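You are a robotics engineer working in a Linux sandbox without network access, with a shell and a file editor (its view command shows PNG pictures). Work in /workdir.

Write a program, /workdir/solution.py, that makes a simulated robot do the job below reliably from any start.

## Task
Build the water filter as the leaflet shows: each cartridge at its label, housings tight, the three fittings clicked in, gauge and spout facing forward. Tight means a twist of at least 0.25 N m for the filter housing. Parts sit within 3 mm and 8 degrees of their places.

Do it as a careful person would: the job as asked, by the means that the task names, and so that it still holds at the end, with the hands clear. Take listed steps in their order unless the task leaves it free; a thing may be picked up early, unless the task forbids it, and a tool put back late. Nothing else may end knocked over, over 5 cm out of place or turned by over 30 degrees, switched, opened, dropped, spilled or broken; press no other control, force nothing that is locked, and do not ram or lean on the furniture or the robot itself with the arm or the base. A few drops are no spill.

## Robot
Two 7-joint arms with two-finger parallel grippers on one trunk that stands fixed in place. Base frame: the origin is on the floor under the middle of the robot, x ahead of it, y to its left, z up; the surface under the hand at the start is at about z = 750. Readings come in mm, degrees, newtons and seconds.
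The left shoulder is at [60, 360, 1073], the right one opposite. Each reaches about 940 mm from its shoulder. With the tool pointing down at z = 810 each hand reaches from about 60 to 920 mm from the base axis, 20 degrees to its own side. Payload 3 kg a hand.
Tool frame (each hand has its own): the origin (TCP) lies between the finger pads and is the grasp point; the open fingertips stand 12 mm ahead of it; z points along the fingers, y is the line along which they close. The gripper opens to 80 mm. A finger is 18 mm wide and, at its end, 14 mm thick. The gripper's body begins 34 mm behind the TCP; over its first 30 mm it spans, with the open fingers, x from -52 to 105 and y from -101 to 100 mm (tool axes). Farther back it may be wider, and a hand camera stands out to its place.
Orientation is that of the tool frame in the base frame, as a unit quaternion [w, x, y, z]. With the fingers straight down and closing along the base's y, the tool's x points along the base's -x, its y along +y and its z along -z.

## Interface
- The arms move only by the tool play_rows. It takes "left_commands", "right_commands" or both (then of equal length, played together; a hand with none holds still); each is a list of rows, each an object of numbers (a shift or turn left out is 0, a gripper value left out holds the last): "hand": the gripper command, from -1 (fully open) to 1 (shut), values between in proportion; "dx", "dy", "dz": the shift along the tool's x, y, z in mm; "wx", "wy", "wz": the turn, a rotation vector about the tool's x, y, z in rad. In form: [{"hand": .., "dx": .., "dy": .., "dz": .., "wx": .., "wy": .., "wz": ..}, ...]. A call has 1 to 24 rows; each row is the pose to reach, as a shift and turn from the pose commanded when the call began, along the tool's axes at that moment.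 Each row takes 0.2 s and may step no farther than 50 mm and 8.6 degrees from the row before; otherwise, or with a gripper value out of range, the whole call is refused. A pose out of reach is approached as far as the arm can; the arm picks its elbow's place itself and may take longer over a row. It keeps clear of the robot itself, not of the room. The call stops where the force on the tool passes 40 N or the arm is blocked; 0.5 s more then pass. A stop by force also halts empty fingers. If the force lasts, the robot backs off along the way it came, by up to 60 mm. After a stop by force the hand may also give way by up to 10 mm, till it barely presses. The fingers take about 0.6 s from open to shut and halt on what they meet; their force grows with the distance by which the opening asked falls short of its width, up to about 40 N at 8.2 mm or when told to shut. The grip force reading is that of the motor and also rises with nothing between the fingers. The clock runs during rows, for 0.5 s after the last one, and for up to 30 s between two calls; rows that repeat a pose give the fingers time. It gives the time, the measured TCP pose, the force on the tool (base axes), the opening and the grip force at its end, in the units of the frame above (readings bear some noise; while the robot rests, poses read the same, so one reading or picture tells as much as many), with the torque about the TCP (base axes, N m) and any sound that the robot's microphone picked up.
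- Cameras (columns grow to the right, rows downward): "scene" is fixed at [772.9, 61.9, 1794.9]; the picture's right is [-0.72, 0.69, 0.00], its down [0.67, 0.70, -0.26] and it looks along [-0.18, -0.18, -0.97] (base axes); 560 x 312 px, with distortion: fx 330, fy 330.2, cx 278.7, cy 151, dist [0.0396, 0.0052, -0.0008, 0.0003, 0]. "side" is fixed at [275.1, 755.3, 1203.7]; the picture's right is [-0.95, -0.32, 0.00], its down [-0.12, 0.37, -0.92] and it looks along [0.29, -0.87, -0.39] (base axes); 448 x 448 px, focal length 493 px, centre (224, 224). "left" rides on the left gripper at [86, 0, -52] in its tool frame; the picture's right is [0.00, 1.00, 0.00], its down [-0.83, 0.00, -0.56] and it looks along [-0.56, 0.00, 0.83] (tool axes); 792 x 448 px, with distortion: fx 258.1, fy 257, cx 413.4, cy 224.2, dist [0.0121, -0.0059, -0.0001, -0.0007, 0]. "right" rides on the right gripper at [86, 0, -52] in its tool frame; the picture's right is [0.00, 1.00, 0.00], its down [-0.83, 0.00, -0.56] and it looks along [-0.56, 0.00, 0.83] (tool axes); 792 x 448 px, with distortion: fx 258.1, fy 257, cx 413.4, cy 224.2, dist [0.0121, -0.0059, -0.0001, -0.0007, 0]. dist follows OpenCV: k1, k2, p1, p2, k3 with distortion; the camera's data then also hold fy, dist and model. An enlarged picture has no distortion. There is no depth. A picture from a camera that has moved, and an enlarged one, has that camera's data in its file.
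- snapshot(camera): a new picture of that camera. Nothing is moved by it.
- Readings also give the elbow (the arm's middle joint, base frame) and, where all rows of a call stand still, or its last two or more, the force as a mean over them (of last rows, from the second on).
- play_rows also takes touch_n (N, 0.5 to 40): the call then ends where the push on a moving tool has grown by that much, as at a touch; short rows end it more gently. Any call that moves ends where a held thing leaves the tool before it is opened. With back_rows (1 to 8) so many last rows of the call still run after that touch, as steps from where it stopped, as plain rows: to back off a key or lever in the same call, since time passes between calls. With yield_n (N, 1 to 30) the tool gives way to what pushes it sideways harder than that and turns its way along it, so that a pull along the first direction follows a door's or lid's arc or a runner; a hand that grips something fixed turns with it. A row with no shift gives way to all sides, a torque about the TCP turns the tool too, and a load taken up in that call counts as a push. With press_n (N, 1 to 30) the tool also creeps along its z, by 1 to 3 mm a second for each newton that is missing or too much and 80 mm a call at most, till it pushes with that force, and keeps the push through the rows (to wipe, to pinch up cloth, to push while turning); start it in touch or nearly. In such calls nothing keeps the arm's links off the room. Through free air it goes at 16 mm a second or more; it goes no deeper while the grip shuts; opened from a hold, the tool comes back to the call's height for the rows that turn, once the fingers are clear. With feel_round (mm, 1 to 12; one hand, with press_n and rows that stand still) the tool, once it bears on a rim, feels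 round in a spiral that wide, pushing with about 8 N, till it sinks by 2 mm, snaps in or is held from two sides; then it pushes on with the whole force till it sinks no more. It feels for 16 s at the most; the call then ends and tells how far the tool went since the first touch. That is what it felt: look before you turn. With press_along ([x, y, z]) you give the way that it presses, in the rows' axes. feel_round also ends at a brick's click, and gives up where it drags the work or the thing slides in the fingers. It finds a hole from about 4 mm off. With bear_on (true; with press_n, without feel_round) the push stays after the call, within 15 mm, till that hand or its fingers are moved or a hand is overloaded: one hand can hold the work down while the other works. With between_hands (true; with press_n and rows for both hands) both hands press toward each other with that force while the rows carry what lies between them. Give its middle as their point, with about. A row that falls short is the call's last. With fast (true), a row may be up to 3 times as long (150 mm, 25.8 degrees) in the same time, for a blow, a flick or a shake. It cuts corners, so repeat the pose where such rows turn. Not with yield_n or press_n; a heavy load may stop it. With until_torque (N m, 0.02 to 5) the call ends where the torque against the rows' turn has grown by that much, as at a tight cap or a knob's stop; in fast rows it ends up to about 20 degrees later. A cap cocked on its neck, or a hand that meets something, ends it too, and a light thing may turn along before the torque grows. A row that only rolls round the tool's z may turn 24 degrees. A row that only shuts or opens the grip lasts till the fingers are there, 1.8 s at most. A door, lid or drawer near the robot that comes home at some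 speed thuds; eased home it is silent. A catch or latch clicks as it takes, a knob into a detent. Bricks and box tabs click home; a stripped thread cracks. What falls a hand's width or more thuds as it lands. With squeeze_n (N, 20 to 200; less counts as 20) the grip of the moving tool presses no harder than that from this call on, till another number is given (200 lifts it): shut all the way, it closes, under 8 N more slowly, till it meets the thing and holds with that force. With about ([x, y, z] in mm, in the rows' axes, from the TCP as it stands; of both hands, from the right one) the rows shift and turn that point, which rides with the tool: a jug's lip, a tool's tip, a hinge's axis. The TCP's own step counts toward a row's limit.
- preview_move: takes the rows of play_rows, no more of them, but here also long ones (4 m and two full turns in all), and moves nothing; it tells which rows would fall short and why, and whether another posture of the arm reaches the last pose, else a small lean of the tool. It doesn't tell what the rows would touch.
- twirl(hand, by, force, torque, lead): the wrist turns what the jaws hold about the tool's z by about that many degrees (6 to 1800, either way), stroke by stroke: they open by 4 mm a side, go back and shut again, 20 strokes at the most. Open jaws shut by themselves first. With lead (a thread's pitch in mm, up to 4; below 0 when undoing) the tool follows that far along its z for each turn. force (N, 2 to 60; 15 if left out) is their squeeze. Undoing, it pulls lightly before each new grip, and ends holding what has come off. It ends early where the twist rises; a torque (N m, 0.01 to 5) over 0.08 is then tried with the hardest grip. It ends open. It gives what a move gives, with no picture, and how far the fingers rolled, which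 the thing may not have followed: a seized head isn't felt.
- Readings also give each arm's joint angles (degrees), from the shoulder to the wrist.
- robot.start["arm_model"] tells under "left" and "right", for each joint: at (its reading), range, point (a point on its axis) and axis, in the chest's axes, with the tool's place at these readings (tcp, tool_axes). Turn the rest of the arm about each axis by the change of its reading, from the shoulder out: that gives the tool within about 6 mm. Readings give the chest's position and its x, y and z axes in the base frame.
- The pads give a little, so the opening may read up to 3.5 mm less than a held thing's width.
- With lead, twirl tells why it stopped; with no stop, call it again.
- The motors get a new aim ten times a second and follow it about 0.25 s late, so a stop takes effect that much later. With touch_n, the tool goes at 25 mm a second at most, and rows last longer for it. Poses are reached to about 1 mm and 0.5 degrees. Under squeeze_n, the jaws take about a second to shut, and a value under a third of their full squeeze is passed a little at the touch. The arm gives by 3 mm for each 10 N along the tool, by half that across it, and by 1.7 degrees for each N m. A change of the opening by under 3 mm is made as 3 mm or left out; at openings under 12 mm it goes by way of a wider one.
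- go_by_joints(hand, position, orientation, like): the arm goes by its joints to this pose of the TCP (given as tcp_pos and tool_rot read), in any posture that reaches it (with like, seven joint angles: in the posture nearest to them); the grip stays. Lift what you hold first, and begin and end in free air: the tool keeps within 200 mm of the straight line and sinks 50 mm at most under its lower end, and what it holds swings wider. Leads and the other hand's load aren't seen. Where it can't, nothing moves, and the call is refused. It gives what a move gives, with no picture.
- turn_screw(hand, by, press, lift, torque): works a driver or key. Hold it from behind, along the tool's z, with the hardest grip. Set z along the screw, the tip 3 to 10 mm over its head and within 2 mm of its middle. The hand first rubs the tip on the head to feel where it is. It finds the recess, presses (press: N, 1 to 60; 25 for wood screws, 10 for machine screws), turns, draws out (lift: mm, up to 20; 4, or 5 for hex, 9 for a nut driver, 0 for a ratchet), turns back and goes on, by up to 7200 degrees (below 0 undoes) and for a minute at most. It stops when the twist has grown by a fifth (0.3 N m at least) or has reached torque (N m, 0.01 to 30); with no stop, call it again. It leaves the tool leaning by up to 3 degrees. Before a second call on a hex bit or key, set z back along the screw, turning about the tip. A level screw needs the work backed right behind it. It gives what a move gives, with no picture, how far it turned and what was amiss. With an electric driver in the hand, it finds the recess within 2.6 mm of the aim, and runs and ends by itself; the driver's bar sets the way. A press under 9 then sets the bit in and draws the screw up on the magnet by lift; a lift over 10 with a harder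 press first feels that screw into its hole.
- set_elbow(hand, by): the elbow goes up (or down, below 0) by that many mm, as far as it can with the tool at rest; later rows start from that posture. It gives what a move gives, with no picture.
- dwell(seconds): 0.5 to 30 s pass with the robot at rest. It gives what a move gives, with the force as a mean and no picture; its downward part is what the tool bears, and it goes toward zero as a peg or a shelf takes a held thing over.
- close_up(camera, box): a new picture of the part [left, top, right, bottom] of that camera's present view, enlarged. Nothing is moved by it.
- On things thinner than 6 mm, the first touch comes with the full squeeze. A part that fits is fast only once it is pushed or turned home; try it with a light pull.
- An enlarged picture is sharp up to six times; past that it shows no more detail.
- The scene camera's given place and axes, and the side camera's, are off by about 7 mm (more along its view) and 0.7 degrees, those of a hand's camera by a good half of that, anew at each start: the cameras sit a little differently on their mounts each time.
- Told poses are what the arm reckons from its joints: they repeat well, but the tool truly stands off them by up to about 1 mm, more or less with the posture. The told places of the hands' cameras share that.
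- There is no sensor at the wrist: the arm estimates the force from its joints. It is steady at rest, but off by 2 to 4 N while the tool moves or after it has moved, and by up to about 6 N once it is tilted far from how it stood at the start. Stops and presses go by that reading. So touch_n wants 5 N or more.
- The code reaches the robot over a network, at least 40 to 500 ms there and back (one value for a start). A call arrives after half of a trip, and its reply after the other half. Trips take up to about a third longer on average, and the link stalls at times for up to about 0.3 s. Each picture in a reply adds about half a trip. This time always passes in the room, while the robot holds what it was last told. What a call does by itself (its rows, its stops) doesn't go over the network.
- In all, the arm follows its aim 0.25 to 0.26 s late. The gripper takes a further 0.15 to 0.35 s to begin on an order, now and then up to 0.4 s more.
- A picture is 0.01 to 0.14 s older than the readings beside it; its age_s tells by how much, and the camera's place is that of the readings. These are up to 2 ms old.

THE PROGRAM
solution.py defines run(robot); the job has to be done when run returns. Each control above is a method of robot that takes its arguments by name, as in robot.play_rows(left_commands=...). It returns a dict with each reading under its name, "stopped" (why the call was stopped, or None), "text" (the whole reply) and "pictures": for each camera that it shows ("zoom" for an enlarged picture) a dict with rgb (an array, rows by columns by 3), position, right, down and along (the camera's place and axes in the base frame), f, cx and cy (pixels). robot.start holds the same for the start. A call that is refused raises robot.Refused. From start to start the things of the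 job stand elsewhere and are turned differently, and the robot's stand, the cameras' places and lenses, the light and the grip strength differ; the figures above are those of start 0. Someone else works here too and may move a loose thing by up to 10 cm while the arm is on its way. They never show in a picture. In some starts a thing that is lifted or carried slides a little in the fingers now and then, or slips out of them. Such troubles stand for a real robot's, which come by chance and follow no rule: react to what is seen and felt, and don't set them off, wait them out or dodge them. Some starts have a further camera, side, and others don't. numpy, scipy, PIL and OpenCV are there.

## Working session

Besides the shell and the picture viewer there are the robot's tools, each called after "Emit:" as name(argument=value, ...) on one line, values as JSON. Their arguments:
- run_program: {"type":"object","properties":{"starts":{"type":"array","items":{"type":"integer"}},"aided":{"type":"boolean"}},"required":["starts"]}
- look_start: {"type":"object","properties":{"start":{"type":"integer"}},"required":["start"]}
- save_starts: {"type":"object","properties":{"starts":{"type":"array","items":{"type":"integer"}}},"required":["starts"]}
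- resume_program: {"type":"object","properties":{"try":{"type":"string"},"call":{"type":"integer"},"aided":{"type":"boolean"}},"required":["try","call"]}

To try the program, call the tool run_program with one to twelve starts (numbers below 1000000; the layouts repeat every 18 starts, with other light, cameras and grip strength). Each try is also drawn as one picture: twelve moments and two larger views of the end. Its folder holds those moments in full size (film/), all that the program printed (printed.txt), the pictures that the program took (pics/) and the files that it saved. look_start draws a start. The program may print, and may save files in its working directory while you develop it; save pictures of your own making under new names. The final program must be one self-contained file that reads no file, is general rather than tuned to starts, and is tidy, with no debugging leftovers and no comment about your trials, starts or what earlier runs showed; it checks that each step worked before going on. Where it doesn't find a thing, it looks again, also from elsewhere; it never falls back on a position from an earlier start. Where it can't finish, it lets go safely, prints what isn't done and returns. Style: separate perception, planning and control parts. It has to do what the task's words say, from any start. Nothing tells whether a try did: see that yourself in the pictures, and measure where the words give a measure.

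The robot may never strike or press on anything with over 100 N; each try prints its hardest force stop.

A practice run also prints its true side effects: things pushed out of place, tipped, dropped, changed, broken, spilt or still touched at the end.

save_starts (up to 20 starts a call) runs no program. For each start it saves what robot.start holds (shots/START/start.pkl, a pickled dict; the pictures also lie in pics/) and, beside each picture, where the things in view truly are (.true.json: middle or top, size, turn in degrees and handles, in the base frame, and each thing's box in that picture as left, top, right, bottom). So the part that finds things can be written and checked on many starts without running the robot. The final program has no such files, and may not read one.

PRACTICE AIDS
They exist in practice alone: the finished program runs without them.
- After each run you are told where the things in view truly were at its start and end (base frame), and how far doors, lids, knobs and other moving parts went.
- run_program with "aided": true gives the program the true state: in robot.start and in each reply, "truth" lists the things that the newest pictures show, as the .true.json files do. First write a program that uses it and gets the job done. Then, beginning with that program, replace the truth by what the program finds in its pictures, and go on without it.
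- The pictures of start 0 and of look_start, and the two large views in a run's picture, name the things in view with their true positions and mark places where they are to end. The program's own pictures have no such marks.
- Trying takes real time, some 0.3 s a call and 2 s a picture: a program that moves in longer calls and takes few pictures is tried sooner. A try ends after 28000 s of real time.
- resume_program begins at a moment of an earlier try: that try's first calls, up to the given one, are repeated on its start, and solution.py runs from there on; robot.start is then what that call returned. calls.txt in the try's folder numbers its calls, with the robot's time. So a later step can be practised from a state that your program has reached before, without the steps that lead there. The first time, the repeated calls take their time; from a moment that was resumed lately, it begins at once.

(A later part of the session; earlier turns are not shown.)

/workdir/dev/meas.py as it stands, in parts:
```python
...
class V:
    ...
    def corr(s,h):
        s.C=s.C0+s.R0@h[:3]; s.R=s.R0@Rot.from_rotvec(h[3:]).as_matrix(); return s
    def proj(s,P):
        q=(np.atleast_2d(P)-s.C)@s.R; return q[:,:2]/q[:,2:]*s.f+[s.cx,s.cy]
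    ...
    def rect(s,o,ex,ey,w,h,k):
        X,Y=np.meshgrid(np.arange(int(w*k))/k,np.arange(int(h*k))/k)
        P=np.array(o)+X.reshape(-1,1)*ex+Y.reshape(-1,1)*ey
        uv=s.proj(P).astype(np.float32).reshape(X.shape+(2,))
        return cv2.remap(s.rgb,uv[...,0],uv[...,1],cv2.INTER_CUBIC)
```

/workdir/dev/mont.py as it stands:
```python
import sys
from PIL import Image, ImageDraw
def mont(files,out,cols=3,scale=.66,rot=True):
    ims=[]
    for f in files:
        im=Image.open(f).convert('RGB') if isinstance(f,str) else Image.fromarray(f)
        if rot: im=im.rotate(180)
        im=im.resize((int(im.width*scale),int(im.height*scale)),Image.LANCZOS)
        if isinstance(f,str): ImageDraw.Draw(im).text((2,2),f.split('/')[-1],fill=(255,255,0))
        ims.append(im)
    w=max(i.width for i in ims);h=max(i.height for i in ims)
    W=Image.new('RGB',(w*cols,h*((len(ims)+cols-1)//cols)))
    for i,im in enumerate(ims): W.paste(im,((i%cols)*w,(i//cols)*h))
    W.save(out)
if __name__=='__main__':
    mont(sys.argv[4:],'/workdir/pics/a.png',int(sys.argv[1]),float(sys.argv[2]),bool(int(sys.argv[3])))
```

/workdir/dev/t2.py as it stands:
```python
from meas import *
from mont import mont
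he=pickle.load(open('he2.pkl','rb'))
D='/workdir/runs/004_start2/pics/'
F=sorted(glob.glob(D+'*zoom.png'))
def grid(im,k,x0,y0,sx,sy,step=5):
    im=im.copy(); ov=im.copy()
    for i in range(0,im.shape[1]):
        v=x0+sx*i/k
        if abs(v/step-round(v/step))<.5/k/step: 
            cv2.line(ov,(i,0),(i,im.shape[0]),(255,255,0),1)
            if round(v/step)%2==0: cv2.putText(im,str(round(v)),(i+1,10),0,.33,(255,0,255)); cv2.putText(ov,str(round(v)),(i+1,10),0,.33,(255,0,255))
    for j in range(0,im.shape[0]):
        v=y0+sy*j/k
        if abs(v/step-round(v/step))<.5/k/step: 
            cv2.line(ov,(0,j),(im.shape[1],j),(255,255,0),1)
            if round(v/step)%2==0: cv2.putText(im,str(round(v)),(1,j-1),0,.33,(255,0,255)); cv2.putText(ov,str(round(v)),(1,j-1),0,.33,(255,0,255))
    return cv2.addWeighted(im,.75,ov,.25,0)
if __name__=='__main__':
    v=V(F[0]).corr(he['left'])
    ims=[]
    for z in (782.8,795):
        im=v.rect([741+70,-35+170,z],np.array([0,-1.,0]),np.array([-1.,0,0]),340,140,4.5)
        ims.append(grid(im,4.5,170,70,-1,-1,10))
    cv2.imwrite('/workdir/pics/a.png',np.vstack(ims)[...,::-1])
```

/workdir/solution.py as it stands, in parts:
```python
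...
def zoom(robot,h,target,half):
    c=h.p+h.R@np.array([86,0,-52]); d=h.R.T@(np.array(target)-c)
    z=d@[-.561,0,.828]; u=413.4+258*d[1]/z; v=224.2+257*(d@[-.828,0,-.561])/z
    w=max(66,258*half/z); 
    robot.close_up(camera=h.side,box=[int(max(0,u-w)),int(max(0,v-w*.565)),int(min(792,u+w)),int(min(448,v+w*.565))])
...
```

View /workdir/pics/a.png

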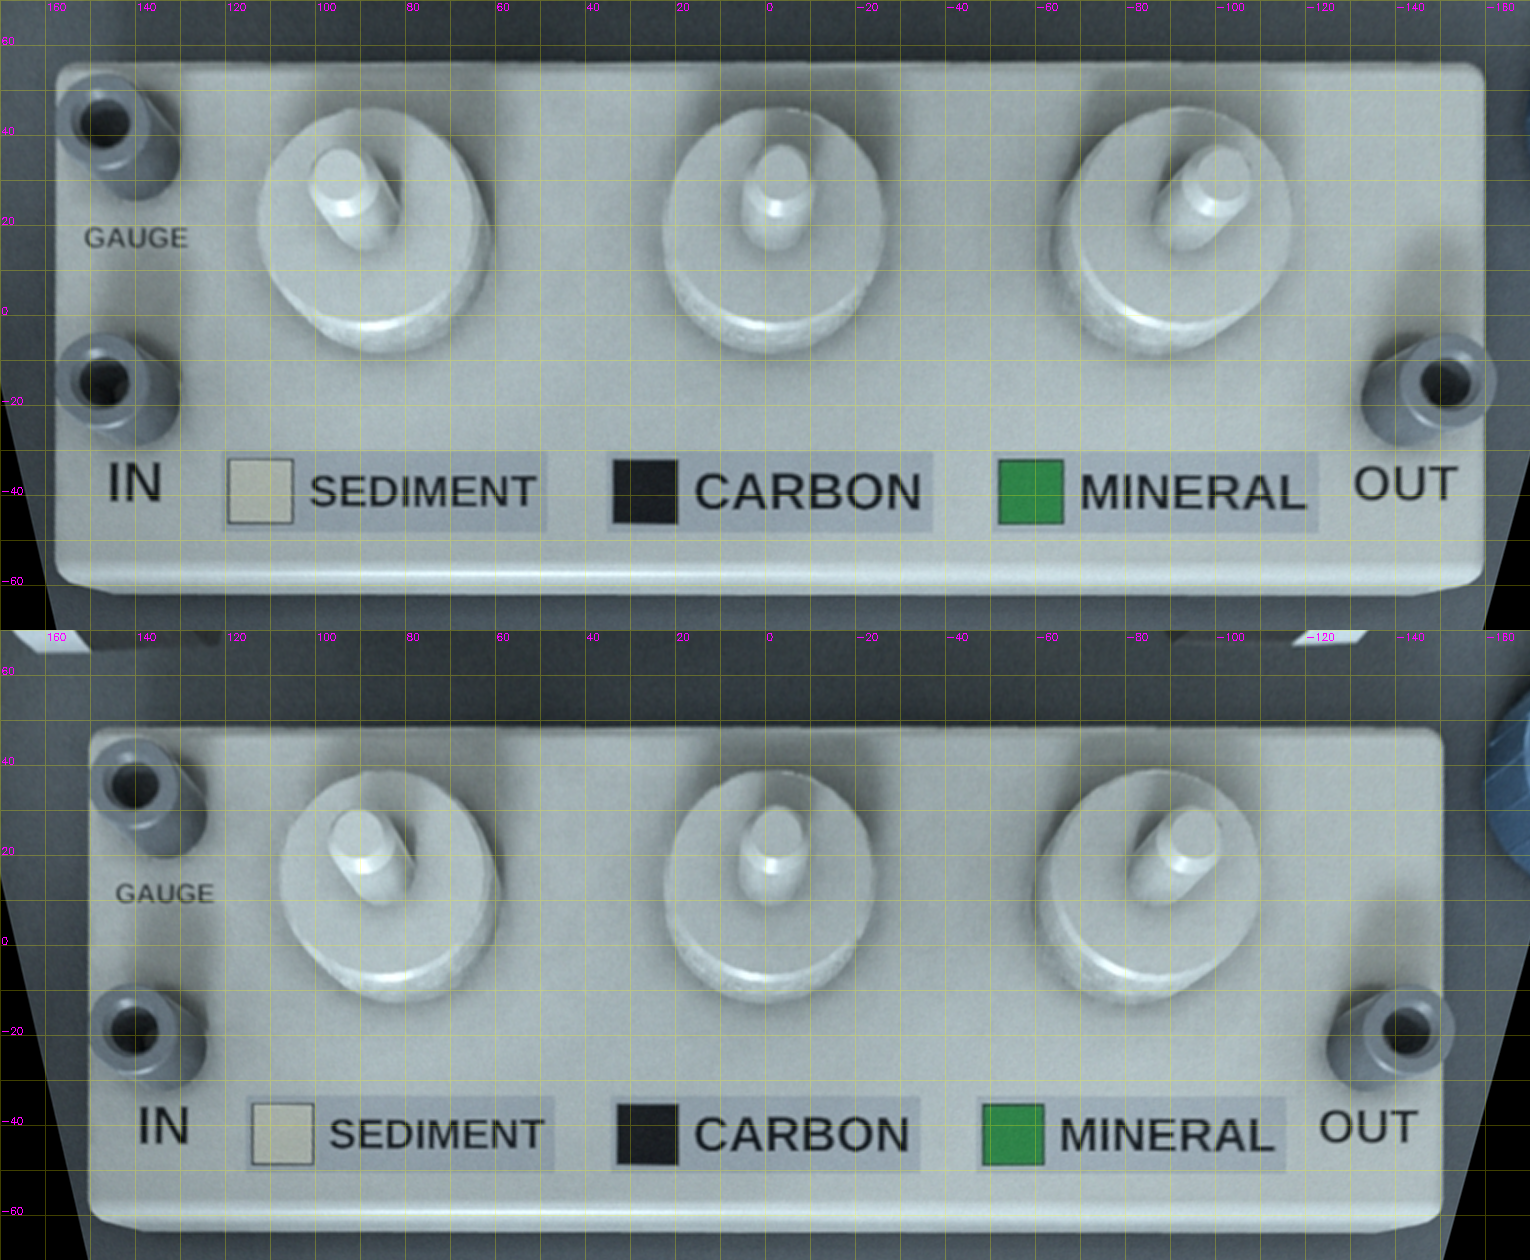

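```bash
cd /workdir/dev; cat > eng.py <<'E'
import numpy as np, cv2, math
from scipy.spatial.transform import Rotation as Rot
from scipy.optimize import least_squares
def unit(v): return v/np.maximum(np.linalg.norm(v,axis=-1,keepdims=True),1e-12)
I3=np.eye(3)
def circle(z,r,n):
    a=np.arange(n)*2*np.pi/n; c,s=np.cos(a),np.sin(a)
    return np.c_[r*c,r*s,np.full(n,z)],np.c_[-s,c,0*a]
def lathe(sections,rims,eye,R=I3,t=np.zeros(3),n=40):
    e=(eye-t)@R; P=[];T=[]
    for z,r in rims:
        p,q=circle(z,r,n);P.append(p);T.append(q)
    d=math.hypot(e[0],e[1]); a0=math.atan2(e[1],e[0])
    for z0,z1,r0,r1,k in sections:
        sl=(r1-r0)/(z1-z0); c=(r0+sl*(e[2]-z0))/d
        for sg in(-1,1):
            a=a0+sg*math.acos(max(-1,min(1,c))); f=(np.arange(k)+.5)/k
            r=r0+(r1-r0)*f
            P.append(np.c_[r*math.cos(a),r*math.sin(a),z0+(z1-z0)*f]);T.append(np.tile(unit(np.array([sl*math.cos(a),sl*math.sin(a),1])),(k,1)))
    return np.vstack(P)@R.T+t,np.vstack(T)@R.T
def tube(path,tan,r,eye):
    v=eye-path; v=v-tan*np.sum(v*tan,1,keepdims=True); d=np.linalg.norm(v,axis=1,keepdims=True); v/=d
    s=np.cross(tan,v); c=r/d; q=np.sqrt(1-c*c)
    return np.vstack([path+r*(c*v+q*s),path+r*(c*v-q*s)]),np.vstack([tan,tan])
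def poly(pts,k,closed=True):
    pts=np.array(pts,float);P=[];T=[]
    for a,b in zip(pts,np.roll(pts,-1,0)) if closed else zip(pts[:-1],pts[1:]):
        f=(np.arange(k)+1)/(k+1);P.append(a+np.outer(f,b-a));T.append(np.tile(unit(b-a),(k,1)))
    return np.vstack(P),np.vstack(T)
def hidden(P,eye,cyls):
    h=np.zeros(len(P),bool); D=eye-P
    for a,b,r in cyls:
        a=np.array(a,float);L=np.linalg.norm(b-a);u=(b-a)/L;p=P-a
        pz=p@u;dz=D@u;pr=p-np.outer(pz,u);dr=D-np.outer(dz,u)
        A=(dr*dr).sum(1)+1e-12;B=(pr*dr).sum(1);C=(pr*pr).sum(1)-(r-.25)**2
        disc=B*B-A*C;sq=np.sqrt(np.maximum(disc,0))
        dz=np.where(abs(dz)<1e-9,1e-9,dz);t0=(.25-pz)/dz;t1=(L-.25-pz)/dz
        lo=np.maximum(np.maximum((-B-sq)/A,np.minimum(t0,t1)),0);hi=np.minimum((-B+sq)/A,np.maximum(t0,t1))
        h|=(disc>0)&(hi>lo)
    return h
def peaks(img,uv,nrm,L):
    s=np.arange(-L-1,L+2);tg=nrm[:,::-1]*[1,-1]
    pr=0
    for o in(-2,0,2):
        m=(uv[:,None]+s[None,:,None]*nrm[:,None]+o*tg[:,None]).astype(np.float32)
        pr=pr+cv2.remap(img,m[...,0],m[...,1],cv2.INTER_LINEAR,borderMode=cv2.BORDER_REPLICATE)/3
    g=np.linalg.norm(pr[:,2:]-pr[:,:-2],axis=2)
    l,c,r=g[:,:-2],g[:,1:-1],g[:,2:]
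    ok=(c>=l)&(c>r)
    pos=s[2:-2]+np.where(ok,.5*(l-r)/np.minimum(l-2*c+r,-1e-9),0)
    return pos,np.where(ok,c,0)
def fit(model,x0,views,sig,prior=None,verbose=False):
    """model(x,view)->P,T,cyls ; may alter the view"""
    x=np.array(x0,float); x0=x.copy()
    for v in views:
        if not hasattr(v,'img'): v.img=cv2.GaussianBlur(np.log(v.rgb.astype(np.float32)+25),(0,0),1.)
    for sg in sig:
        M=[]
        for v in views:
            P,T,cy=model(x,v); uv=v.proj(P); tg=unit(v.proj(P+T*.1)-uv); nr=tg[:,::-1]*[1,-1]
            k=v.f/np.median(np.linalg.norm(P-v.C,axis=1))
            ok=~hidden(P,v.C,cy)&(uv>3).all(1)&(uv<np.array(v.rgb.shape[1::-1])-4).all(1)
            s=max(sg*k,1.)
            pos,st=peaks(v.img,uv,nr,int(3*s)+3)
            w=st**2/(st**2+.12**2)*np.exp(-.5*(pos/s)**2)
            j=w.argmax(1);i=np.arange(len(j)); W=w[i,j]; W=W/(W+.1)*ok
            M.append((uv+nr*pos[i,j][:,None],nr,np.sqrt(W)/k,ok)); 
        def res(x):
            r=[((v.proj(model(x,v)[0])-m[0])*m[1]).sum(1)*m[2] for v,m in zip(views,M)]
            return np.concatenate(r+([(x-x0)/prior*.3] if prior is not None else []))
        s=least_squares(res,x,loss='soft_l1',f_scale=sg/2,x_scale='jac',max_nfev=6); x=s.x
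        if verbose: print(sg,np.round(x,2))
    return x
def draw(model,x,v):
    P,T,cy=model(x,v); im=v.rgb.copy(); ok=~hidden(P,v.C,cy)
    for u in v.proj(P)[ok]:
        if np.all(abs(u)<5000): cv2.circle(im,(int(u[0]*16),int(u[1]*16)),14,(255,255,0),-1,cv2.LINE_AA,4)
    return im
E
cat > t3.py <<'E'
from meas import *
from eng import *
from mont import mont
he=pickle.load(open('he2.pkl','rb'))
D='/workdir/runs/004_start2/pics/'
F=sorted(glob.glob(D+'*zoom.png'))
vs=[V(f).corr(he['left']) for f in F[:8]]+[V(f).corr(he['right']) for f in F[23:29]]
names='x y z sx pitch bossr bossh spr sph portx porty gx pr hr ph lx ly ls'.split()
x0=[741,-36,782.8,14,85,24,14,7.2,26,-19,141,35,10,5.3,12,-39.2,28,7.1]
def model(x,v):
    X,Y,Z,sx,pit,br,bh,spr,sph,px,py,gx,pr,hr,ph,lx,ly,ls=x[:18]
    o=np.array([X,Y,Z])+x[18+3*v.i:21+3*v.i];P=[];T=[];cy=[]
    def add(a): P.append(a[0]);T.append(a[1])
    for k in(-1,0,1):
        c=o+[sx,k*pit,0]
        add(lathe([(5,12,br,br,3),(bh+2,sph-1,spr,spr,5)],[(bh-1,br),(sph+2,spr-2)],v.C,t=c))
        cy+=[(c,c+[0,0,bh-1],br),(c,c+[0,0,sph],spr)]
        add(poly([o+[lx+a*ls,k*pit+ly+b*ls,0] for a,b in((1,1),(1,-1),(-1,-1),(-1,1))],6))
    for c in([px,py,0],[px,-py,0],[gx,py,0]):
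        c=o+c; add(lathe([(1,ph-1,pr,pr,4)],[(0,pr),(ph-.3,pr),(ph-.5,hr)],v.C,t=c,n=24)); cy.append((c,c+[0,0,ph-.7],pr))
    return np.vstack(P),np.vstack(T),cy
for i,v in enumerate(vs): v.i=i
x=fit(model,x0+[0]*3*len(vs),vs,[1.5,1,.7,.5,.3,.3],prior=np.r_[[20]*18,[.3]*3*len(vs)])
print(dict(zip(names,np.round(x,2).tolist())));print(np.round(x[18:].reshape(-1,3),2).tolist())
mont([draw(model,x,vs[i]) for i in(1,4,6,10)],'/workdir/pics/a.png',2,1)
E
time python3 t3.py
```

```text
{'x': 741.05, 'y': -35.22, 'z': 782.96, 'sx': 14.83, 'pitch': 85.08, 'bossr': 23.45, 'bossh': 13.68, 'spr': 9.0, 'sph': 25.91, 'portx': -19.49, 'porty': 140.23, 'gx': 34.36, 'pr': 9.87, 'hr': 4.95, 'ph': 13.45, 'lx': -38.84, 'ly': 27.33, 'ls': 7.2}
[[-0.24, -0.73, 0.86], [-0.62, -1.27, 0.74], [-0.13, -0.04, 0.76], [-0.0, -1.15, 0.49], [0.03, 0.03, 0.88], [-0.61, -0.51, 0.6], [-0.03, -1.31, -0.21], [-0.99, -1.5, 0.16], [0.31, 1.05, -1.14], [0.16, 1.61, -0.76], [0.27, 1.21, -0.34], [0.29, 1.46, -1.23], [0.34, 0.93, -0.37], [0.03, 1.2, -0.69]]
real	0m31.651s
user	0m36.608s
sys	0m0.216s
```

View /workdir/pics/a.png

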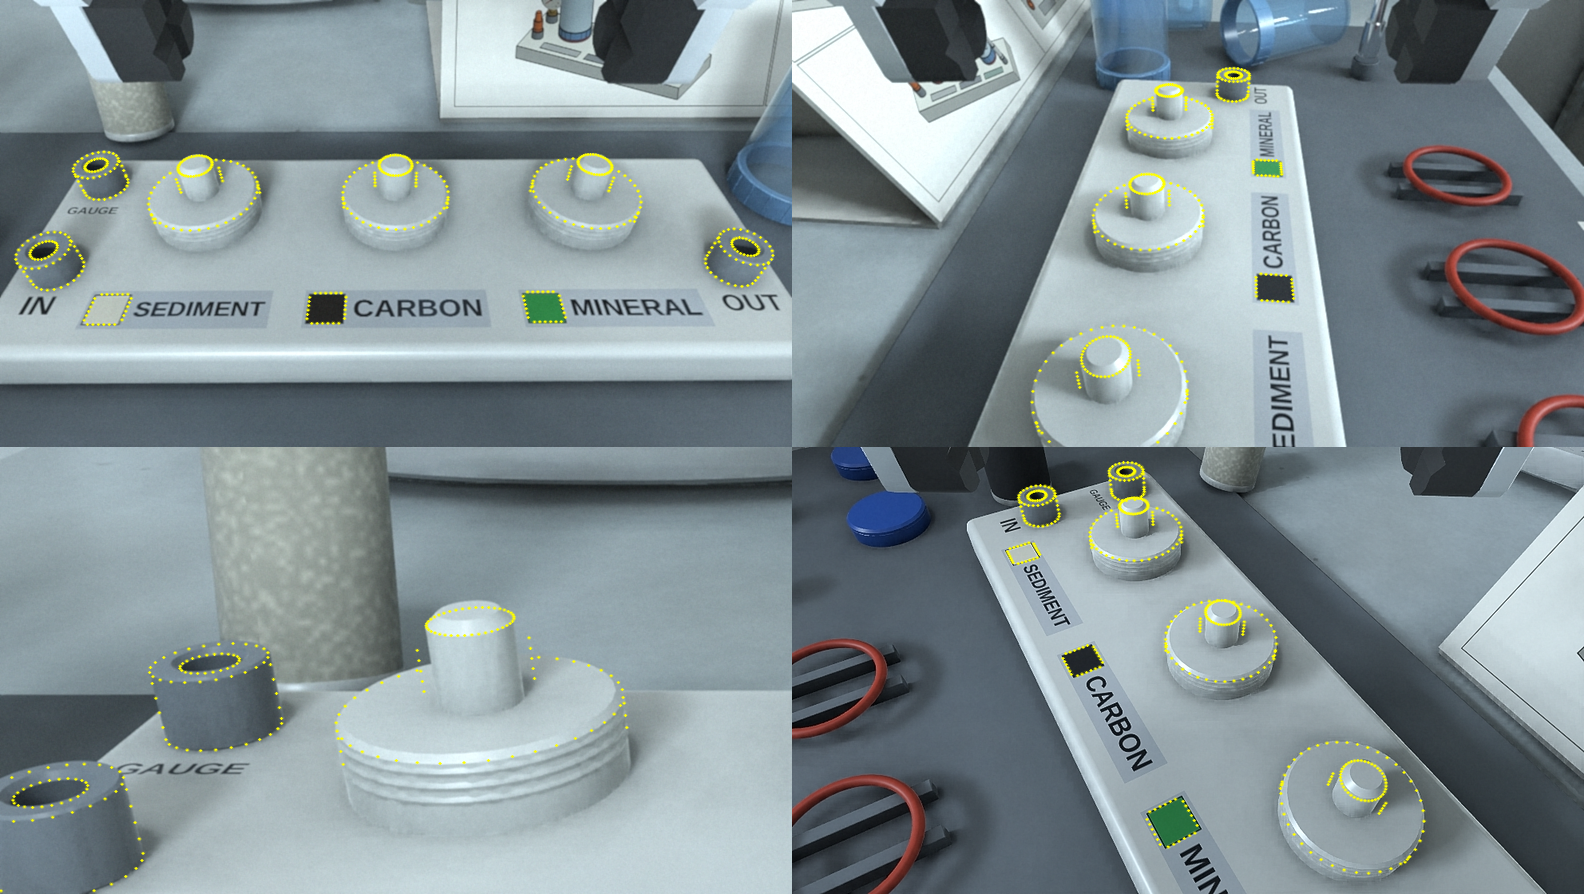

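```bash
cd /workdir/dev; cat > t4.py <<'E'
from meas import *
from eng import *
from mont import mont
he=pickle.load(open('he2.pkl','rb'))
D='/workdir/runs/004_start2/pics/'
def vv(ns,side): return [V(D+f'{n:03d}_zoom.png').corr(he[side]) for n in ns]
def rot(yaw,tilt,spin=0): return Rot.from_euler('ZYZ',[yaw,tilt,spin],degrees=True).as_matrix()
ims=[]
def run(name,vs,d,build,show,sig=[2,1.5,1,.7,.5,.3,.3]):
    ks=list(d); n=len(ks)
    for i,v in enumerate(vs): v.i=i
    def model(x,v):
        p=type('p',(),dict(zip(ks,x))); R=rot(p.yaw,p.tilt); t=np.array([p.x,p.y,p.z])+x[n+3*v.i:n+3+3*v.i]
        a,cy=build(p,(v.C-t)@R)
        P=np.vstack([q[0] for q in a]);T=np.vstack([q[1] for q in a])
        return P@R.T+t,T@R.T,[(R@np.array(a,float)+t,R@np.array(b,float)+t,r) for a,b,r in cy]
    x=fit(model,list(d.values())+[0]*3*len(vs),vs,sig,prior=np.r_[[5]*n,[.15]*3*len(vs)])
    print(name,dict(zip(ks,np.round(x,2).tolist())))
    ims.extend(draw(model,x,vs[i]) for i in show)
Z=lambda z:[0,0,z]
def cart(p,e):
    return [lathe([(p.b,p.L-p.b,p.r,p.r,24)],[(0,p.R),(p.b,p.R),(p.L-p.b,p.R),(p.L,p.R),(p.L,p.h)],e)],[(Z(0),Z(p.L),p.r)]
run('cart',vv([26,34,42],'left'),dict(x=730,y=180,z=755,yaw=0,tilt=0,L=76,b=4,r=19,R=19.5,h=7.5),cart,[0])
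def cap(p,e):
    return [lathe([(0,10,p.R,p.R,6)],[(0,p.R),(p.L,p.r)],e)],[(Z(0),Z(p.L-1.5),p.R)]
run('cap',vv([25,33,41],'left'),dict(x=645,y=265,z=755,yaw=0,tilt=0,L=11.5,r=22.5,R=23),cap,[2])
def ring(p,e):
    P,T=circle(0,p.R,60); return [tube(P,T,p.r,e)],[]
run('ring',vv([27,35],'left'),dict(x=595,y=50,z=765,yaw=0,tilt=0,R=26,r=2),ring,[1])
def conn(p,e):
    return [lathe([(1,p.a,p.rs,p.rs,8),(p.a,p.b,p.rf,p.rf,3),(p.b,p.c,p.rb,p.rb,10),(p.L-5,p.L,p.r1,p.r2,4),(p.L-10,p.L-5,p.r1,p.r2,4)],[(0,p.rs-1),(p.a,p.rf),(p.c,p.rb),(p.L,p.r2)],e)],[(Z(0),Z(p.a),p.rs),(Z(p.a),Z(p.c),p.rb),(Z(p.c),Z(p.L),p.r2)]
a=np.radians(-124)
run('conn',vv([24,32,40],'left'),dict(x=554-23*np.cos(a),y=262-23*np.sin(a),z=764,yaw=-124,tilt=92,a=11,b=15,c=31,L=46,rs=5,rf=8.5,rb=8,r1=6,r2=4.5),conn,[0,1])
def gauge(p,e):
    Rd=rot(0,90); 
    return [lathe([(p.a,p.b,p.rf,p.rf,4),(p.b,p.c-19,p.rn,p.rn,4)],[(p.a,p.rf),(p.b,p.rf)],e),lathe([(-p.t+1,p.t-1,p.R,p.R,8)],[(-p.t+1,p.R),(p.t-1,p.R),(-p.t,p.rd)],e,Rd,np.array([0,0,p.c]))],[([-p.t+1,0,p.c],[p.t-1,0,p.c],p.R),(Z(p.a),Z(p.b),p.rf),(Z(0),Z(30),p.rn)]
run('gauge',vv([23,31,39],'left'),dict(x=565,y=220,z=756,yaw=0,tilt=0,a=12,b=16,c=43,rf=8.5,rn=5,R=19,t=8,rd=17.5),gauge,[1,2])
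def hous(p,e):
    return [lathe([(0,p.b,p.R,p.R,5),(p.b,p.L-4,p.r,p.r,30)],[(0,p.R),(p.b,p.R),(p.b,p.ri),(p.L-2,p.r)],e)],[(Z(0),Z(p.b),p.R)]
run('hous',vv([66,72,78,84],'right'),dict(x=800,y=-250,z=755,yaw=0,tilt=0,b=11,R=28,r=26.5,ri=24,L=95),hous,[2])
a=np.radians(-145-90)
run('hous',vv([65,71,77,83],'right'),dict(x=681-47.5*np.cos(np.radians(-125)),y=-310-47.5*np.sin(np.radians(-125)),z=783,yaw=-125,tilt=90,b=11,R=28,r=26.5,ri=24,L=95),hous,[0],[4,3,2,1,.5,.3])
def spout(p,e):
    a=np.linspace(0,np.pi/2,8)
    path=[[0,0,z] for z in np.linspace(p.c+2,p.H-p.B,14)]+[[-p.B+p.B*np.cos(t),0,p.H-p.B+p.B*np.sin(t)] for t in a[1:]]+[[-p.W+p.B-p.B*np.sin(t),0,p.H-p.B+p.B*np.cos(t)] for t in a]+[[-p.W,0,z] for z in np.linspace(p.H-p.B,p.E,5)[1:]]
    path=np.array(path);tan=unit(np.gradient(path,axis=0))
    return [tube(path,tan,p.r,e),lathe([(16,p.c,p.R,p.R,10)],[(p.c,p.R)],e),lathe([],[(p.E,p.r)],e,t=np.array([-p.W,0,0]))],[(Z(12),Z(p.c),p.R),(Z(0),Z(95),p.r),([-p.W,0,p.E],[-p.W,0,95],p.r)]
run('spout',vv([64,70,76,82],'right'),dict(x=620,y=-270,z=756,yaw=0,tilt=0,c=42,R=7.5,r=5.5,H=114,B=22,W=56,E=82),spout,[2,3],[4,3,2,1,.5,.3])
mont(ims,'/workdir/pics/a.png',3,.66)
E
time python3 t4.py
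```

```text
cart {'x': 730.73, 'y': 178.21, 'z': 756.1, 'yaw': -0.1, 'tilt': -0.02, 'L': 76.23, 'b': 4.6, 'r': 20.11, 'R': 20.09, 'h': 7.17}
cap {'x': 645.07, 'y': 264.49, 'z': 756.55, 'yaw': -2.09, 'tilt': -0.67, 'L': 10.31, 'r': 23.11, 'R': 23.15}
ring {'x': 595.1, 'y': 49.67, 'z': 765.43, 'yaw': 22.83, 'tilt': -2.12, 'R': 26.05, 'r': 0.89}
conn {'x': 563.0, 'y': 283.0, 'z': 765.2, 'yaw': -113.79, 'tilt': 92.7, 'a': 12.47, 'b': 14.84, 'c': 31.16, 'L': 46.21, 'rs': 5.0, 'rf': 7.74, 'rb': 8.17, 'r1': 5.76, 'r2': 4.41}
gauge {'x': 563.93, 'y': 219.6, 'z': 756.53, 'yaw': -0.37, 'tilt': 0.2, 'a': 13.56, 'b': 13.59, 'c': 44.0, 'rf': 8.29, 'rn': 4.98, 'R': 19.02, 't': 8.52, 'rd': 17.26}
hous {'x': 798.32, 'y': -248.0, 'z': 755.94, 'yaw': -1.77, 'tilt': 0.85, 'b': 13.02, 'R': 26.94, 'r': 26.24, 'ri': 26.82, 'L': 93.49}
hous {'x': 711.78, 'y': -274.73, 'z': 786.12, 'yaw': -132.58, 'tilt': 92.3, 'b': 10.91, 'R': 26.39, 'r': 25.96, 'ri': 24.52, 'L': 94.14}
spout {'x': 619.81, 'y': -269.76, 'z': 756.4, 'yaw': 0.46, 'tilt': -1.95, 'c': 43.13, 'R': 7.33, 'r': 4.13, 'H': 113.3, 'B': 16.4, 'W': 54.78, 'E': 82.1}
real	0m8.317s
user	0m14.270s
sys	0m0.108s
```

View /workdir/pics/a.png

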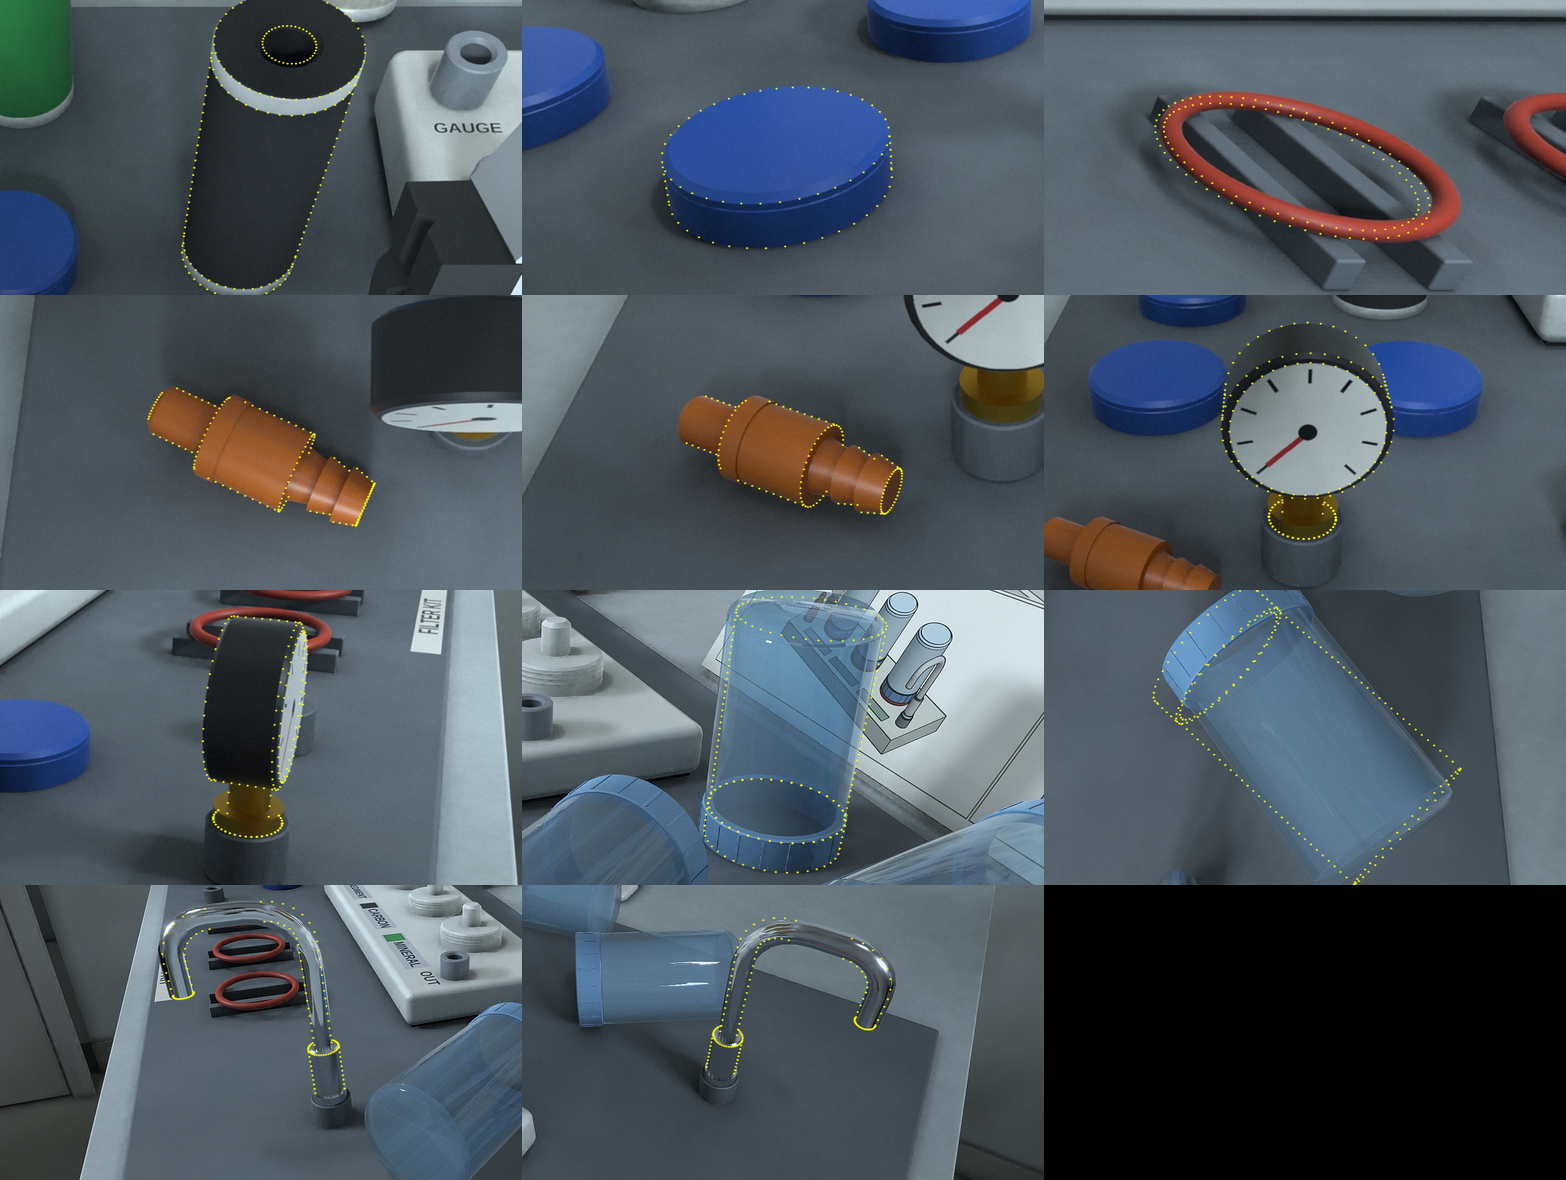

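```bash
cd /workdir
cat > dev/lib1.py <<'E'
import time, math, pickle
import numpy as np, cv2
from scipy.spatial.transform import Rotation as Rot
def quat_R(q): return Rot.from_quat([q[1],q[2],q[3],q[0]]).as_matrix()
def rz(a): return Rot.from_euler('z',a,degrees=True).as_matrix()
def ry(a): return Rot.from_euler('y',a,degrees=True).as_matrix()
def rx(a): return Rot.from_euler('x',a,degrees=True).as_matrix()
DOWN=np.diag([-1.,1,-1])
A=np.array
SKIP=('t:','left_','right_','chest','left j','right j')
def extra(rep): return [l for l in rep['text'].split('\n') if not l.startswith(SKIP)]
class H:
    def __init__(s,robot,side):
        s.r=robot; s.side=side; s.take(robot.start)
    def take(s,rep,tag=None):
        s.rep=rep; s.p=np.array(rep[s.side+'_tcp_pos']); s.R=quat_R(rep[s.side+'_tool_rot'])
        if tag: print(tag,s.side[0],'t',rep['t'],s.p,'F',rep[s.side+'_ft_force'],'M',rep[s.side+'_ft_torque'],'w',rep[s.side+'_grip_width'],'g',rep[s.side+'_grasp_force'],rep['stopped'] or '',extra(rep) or '')
        return rep
    def rows(s,rows,tag=None,**kw): return s.take(s.r.play_rows(**{s.side+'_commands':rows},**kw),tag)
    def go(s,p,R=None,hand=None,step=45,tag=None,**kw):
        R=s.R if R is None else R
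        while True:
            d=s.R.T@(np.array(p,float)-s.p); w=Rot.from_matrix(s.R.T@R).as_rotvec()
            n=max(1,math.ceil(np.linalg.norm(d)/step),math.ceil(np.degrees(np.linalg.norm(w))/8))
            rows=[]
            for i in range(1,min(n,24)+1):
                f=i/n; row=dict(zip(('dx','dy','dz','wx','wy','wz'),map(float,np.r_[d*f,w*f])))
                if hand is not None: row['hand']=hand
                rows.append(row)
            rep=s.rows(rows,tag,**kw)
            if rep['stopped'] and not tag: print('STOP',rep['stopped'],s.p)
            if n<=24 or rep['stopped']: return rep
    def fine(s,p,R=None,**kw):
        R=s.R if R is None else R
        s.go(p,R,**kw); s.go(p,R)
    def grip(s,w,tag='grip',**kw): return s.rows([{'hand':float(np.clip(1-w/40,-1,1))}],tag,**kw)
    def aim(s,target,dist,yaw,pitch):
        R=rz(yaw)@ry(-pitch)@ry(34.1)@DOWN
        along=R@np.array([-.561,0,.828]); c=np.array(target)-dist*along
        return s.go(c-R@np.array([86,0,-52]),R)
    def zoom(h,target,half):
        c=h.p+h.R@np.array([86,0,-52]); d=h.R.T@(np.array(target)-c)
        z=d@[-.561,0,.828]; u=413.4+258*d[1]/z; v=224.2+257*(d@[-.828,0,-.561])/z
        w=max(66,258*half/z)
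        return h.r.close_up(camera=h.side,box=[int(max(0,u-w)),int(max(0,v-w*.565)),int(min(792,u+w)),int(min(448,v+w*.565))])
def tr(rep,name):
    return [(t['centre'],t['yaw'],t['tilt']) for t in rep['truth'] if name in t['name']]
E
cat dev/lib1.py > solution.py; cat >> solution.py <<'E'
def run(robot):
    L=H(robot,'left'); R=H(robot,'right')
    # look at the left hand from the right one
    L.go([520,60,950],rz(-90)@DOWN); 
    R.go([520,-250,1000],rz(90)@ry(-56)@DOWN); R.zoom(L.p+[0,0,80],330)
    L.go(L.p,DOWN); R.zoom(L.p+[0,0,80],330); R.zoom(L.p+[0,0,20],120)
    L.go(L.p,rz(90)@DOWN); R.zoom(L.p+[0,0,80],330); R.zoom(L.p+[0,0,20],150)
    L.go(L.p,DOWN)
    R.go([480,-350,1000],DOWN)
    seat=A([656,0,783.])
    L.fine([495,0,800],DOWN,hand=-.75); L.fine([495,0,771]); L.zoom(L.p,90)
    for w in (62,58,55,52,49): 
        L.grip(w); 
        if w<56: L.zoom(L.p,90); 
    print(tr(L.rep,'ring'))
    L.go([495,0,840],tag='lift'); L.zoom(L.p,90); print(tr(L.rep,'ring'))
E
```

```text
(no output)
```

Emit:
run_program(starts=[1], aided=true)

```text
start 1: the program ran to its end; ended at 32 s after 26 calls; force stops 0; side effects: none; picture: runs/005_start1/film.png
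truly, at the start (base frame, mm): sealing ring middle [495.0, 0.0, 765.0], turned -90.0 degrees; sediment cartridge middle [840.0, 94.0, 788.0], turned -134.0 degrees; end cap middle [640.0, 207.0, 761.0], turned 28.0 degrees; sealing ring middle [495.0, -85.0, 765.0], turned -90.0 degrees; carbon cartridge middle [630.0, 130.0, 793.0], turned -90.0 degrees; end cap middle [530.0, 201.0, 761.0], turned 41.0 degrees; sealing ring middle [495.0, -170.0, 765.0], turned -90.0 degrees; mineral cartridge middle [726.0, 221.0, 793.0], turned 45.0 degrees; end cap middle [545.0, 130.0, 761.0], turned -90.0 degrees; filter housing middle [700.0, -300.0, 802.0], turned -90.0 degrees; filter housing middle [700.0, -385.0, 802.0], turned -90.0 degrees; filter housing middle [620.0, -342.0, 802.0], turned -90.0 degrees; hose connector middle [442.0, 109.0, 763.0], turned -84.0 degrees; pressure gauge middle [455.0, 192.0, 763.0], turned -96.0 degrees; spout middle [493.0, -320.0, 815.0], turned -90.0 degrees; filter base middle [641.0, -85.0, 783.0], turned -90.0 degrees
truly, at the end (base frame, mm): sealing ring middle [494.0, 0.0, 828.0], turned -90.0 degrees; sediment cartridge middle [840.0, 94.0, 788.0], turned -134.0 degrees; end cap middle [640.0, 207.0, 761.0], turned 28.0 degrees; sealing ring middle [495.0, -85.0, 765.0], turned -90.0 degrees; carbon cartridge middle [630.0, 130.0, 793.0], turned -90.0 degrees; end cap middle [530.0, 201.0, 761.0], turned 41.0 degrees; sealing ring middle [495.0, -170.0, 765.0], turned -90.0 degrees; mineral cartridge middle [726.0, 221.0, 793.0], turned 45.0 degrees; end cap middle [545.0, 130.0, 761.0], turned -90.0 degrees; filter housing middle [700.0, -300.0, 802.0], turned -90.0 degrees; filter housing middle [700.0, -385.0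, 802.0], turned -90.0 degrees; filter housing middle [620.0, -342.0, 802.0], turned -90.0 degrees; hose connector middle [442.0, 109.0, 763.0], turned -84.0 degrees; pressure gauge middle [455.0, 192.0, 763.0], turned -96.0 degrees; spout middle [492.0, -320.0, 815.0], turned -90.0 degrees; filter kit board middle [590.0, -85.0, 759.0], turned -90.0 degrees
grip l t 25.1 [ 4.952e+02 -1.000e-01  7.710e+02] F [-0.1, -0.1, -0.3] M [0.02, 0.11, 0.13] w 62.0 g 0.0  
grip l t 26.5 [ 4.952e+02 -1.000e-01  7.710e+02] F [-0.1, -0.1, -0.3] M [0.02, 0.11, 0.13] w 58.0 g 0.0  
grip l t 27.8 [ 4.952e+02 -1.000e-01  7.711e+02] F [-0.1, -0.1, -0.3] M [0.02, 0.11, 0.13] w 55.2 g 1.0  
grip l t 29.2 [ 4.952e+02 -1.000e-01  7.711e+02] F [-0.1, 0.1, 0.0] M [0.01, 0.13, 0.14] w 50.8 g 1.0  
grip l t 30.4 [ 4.952e+02 -1.000e-01  7.711e+02] F [0.0, 0.0, -0.3] M [0.01, 0.12, 0.14] w 49.2 g 3.7  
[([495.0, 0.0, 765.0], -90.0, 0), ([495.0, -85.0, 765.0], -90.0, 0), ([495.0, -170.0, 765.0], -90.0, 0)]
lift l t 31.7 [4.946e+02 3.000e-01 8.397e+02] F [0.2, -0.4, -0.8] M [0.1, 0.11, 0.14] w 48.0 g 0.3  
[([494.0, 0.0, 829.0], -90.0, 0), ([495.0, -85.0, 765.0], -90.0, 0), ([495.0, -170.0, 765.0], -90.0, 0)]
```

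```bash
cd /workdir; python3 dev/mont.py 3 .66 1 $(ls -d runs/* | tail -1)/pics/*zoom.png
```

```text
(no output)
```

View /workdir/pics/a.png

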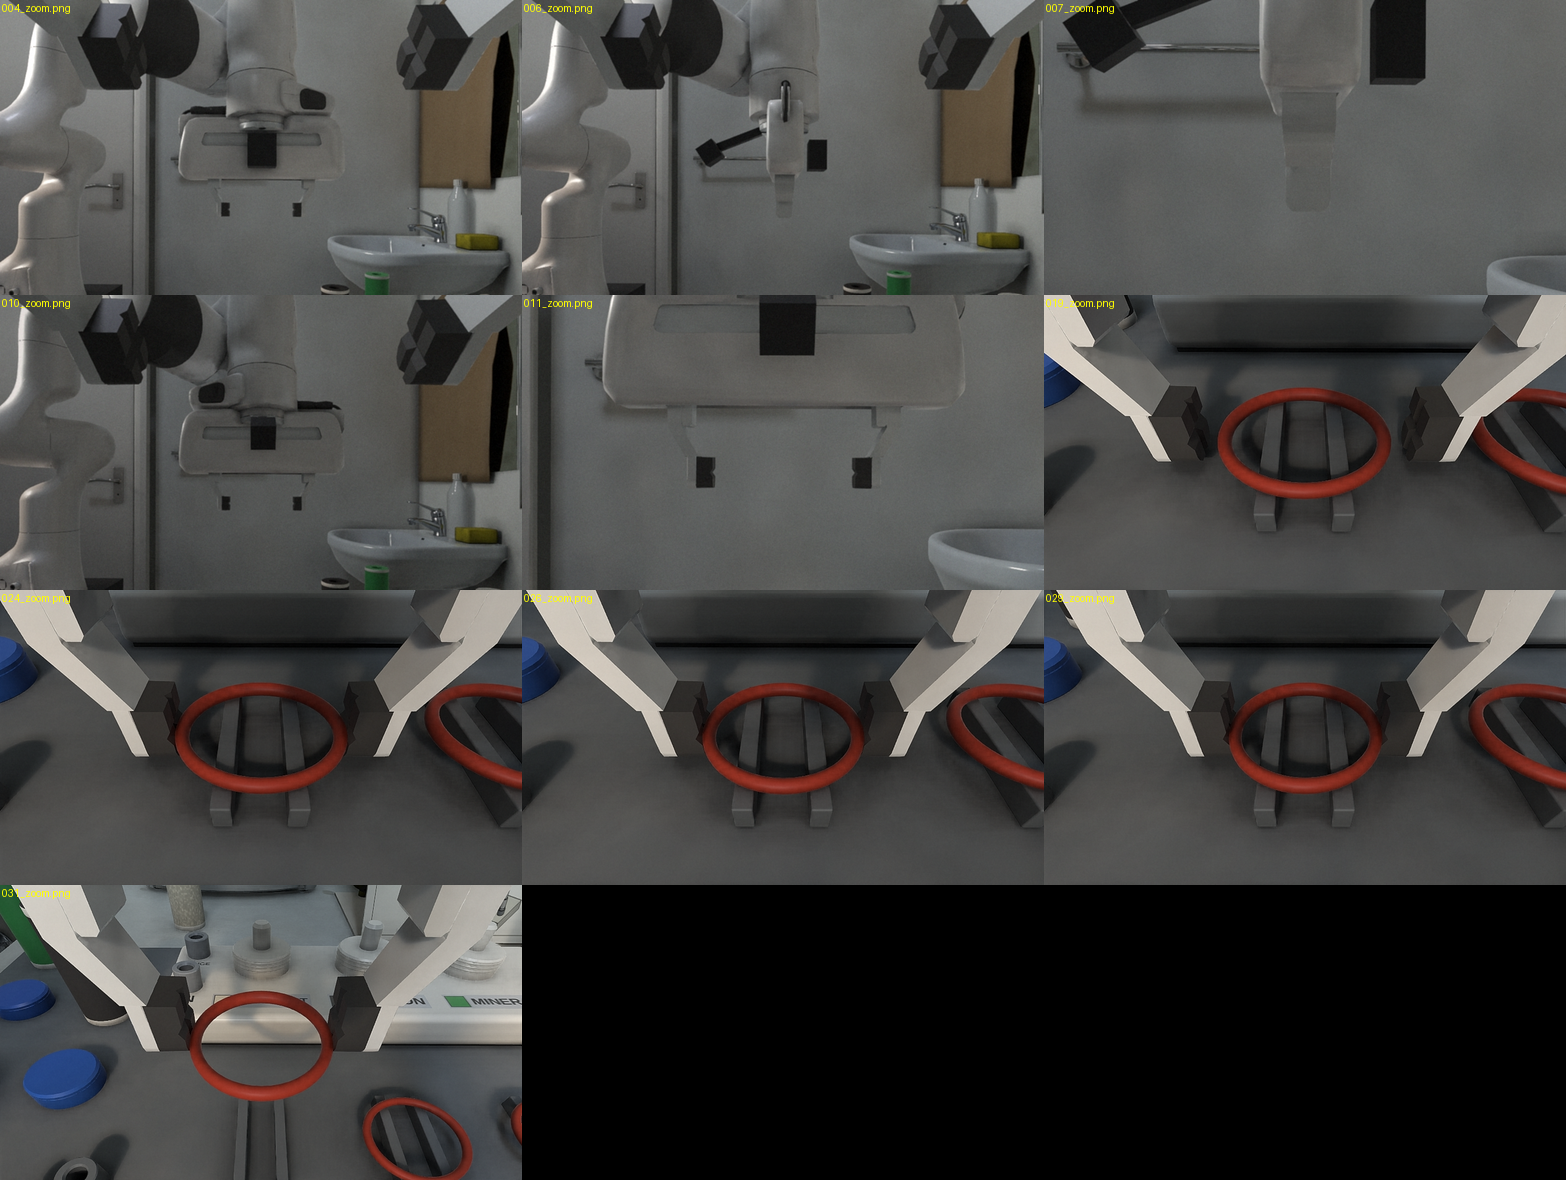

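```bash
cd /workdir/dev; cat > t5.py <<'E'
from t2 import *
D='/workdir/runs/005_start1/pics/'
a=V(D+'006_zoom.png'); b=V(D+'010_zoom.png')
ims=[]
for v in (a,b):
    im=v.rect([520-150,60,950+290],np.array([1.,0,0]),np.array([0,0,-1.]),300,320,2.6)
    im=(255*(im/255.)**.7).astype(np.uint8)
    ims.append(grid(im,2.6,-150,290,1,-1,10))
cv2.imwrite('/workdir/pics/a.png',np.hstack(ims)[...,::-1])
E
python3 t5.py; cd ..; cat dev/lib1.py > solution.py; cat >> solution.py <<'E'
def run(robot):
    np.set_printoptions(suppress=True)
    L=H(robot,'left'); R=H(robot,'right')
    R.go([480,-420,1050],DOWN)
    for y,w,zg in ((0,52,768),(-85,53,765+4),(-170,50,768)):
        L.go([495,y,850],DOWN,hand=-.7); L.fine([495,y,790]); L.go([495,y,zg+1])
        L.grip(w)
        L.go([495,y,840],step=20,tag='lift'); print(tr(L.rep,'ring'))
        L.fine([656,y,840]); L.zoom(L.p,90); r=[t for t in tr(L.rep,'ring') if t[0][2]>790]; print(r)
        L.go([656,y,798],step=4,touch_n=5,tag='down'); L.zoom(L.p,90); print(tr(L.rep,'ring'))
        L.grip(62); L.zoom(L.p,90); print(tr(L.rep,'ring'))
        L.go([656,y,850])
E
```

```text
(no output)
```

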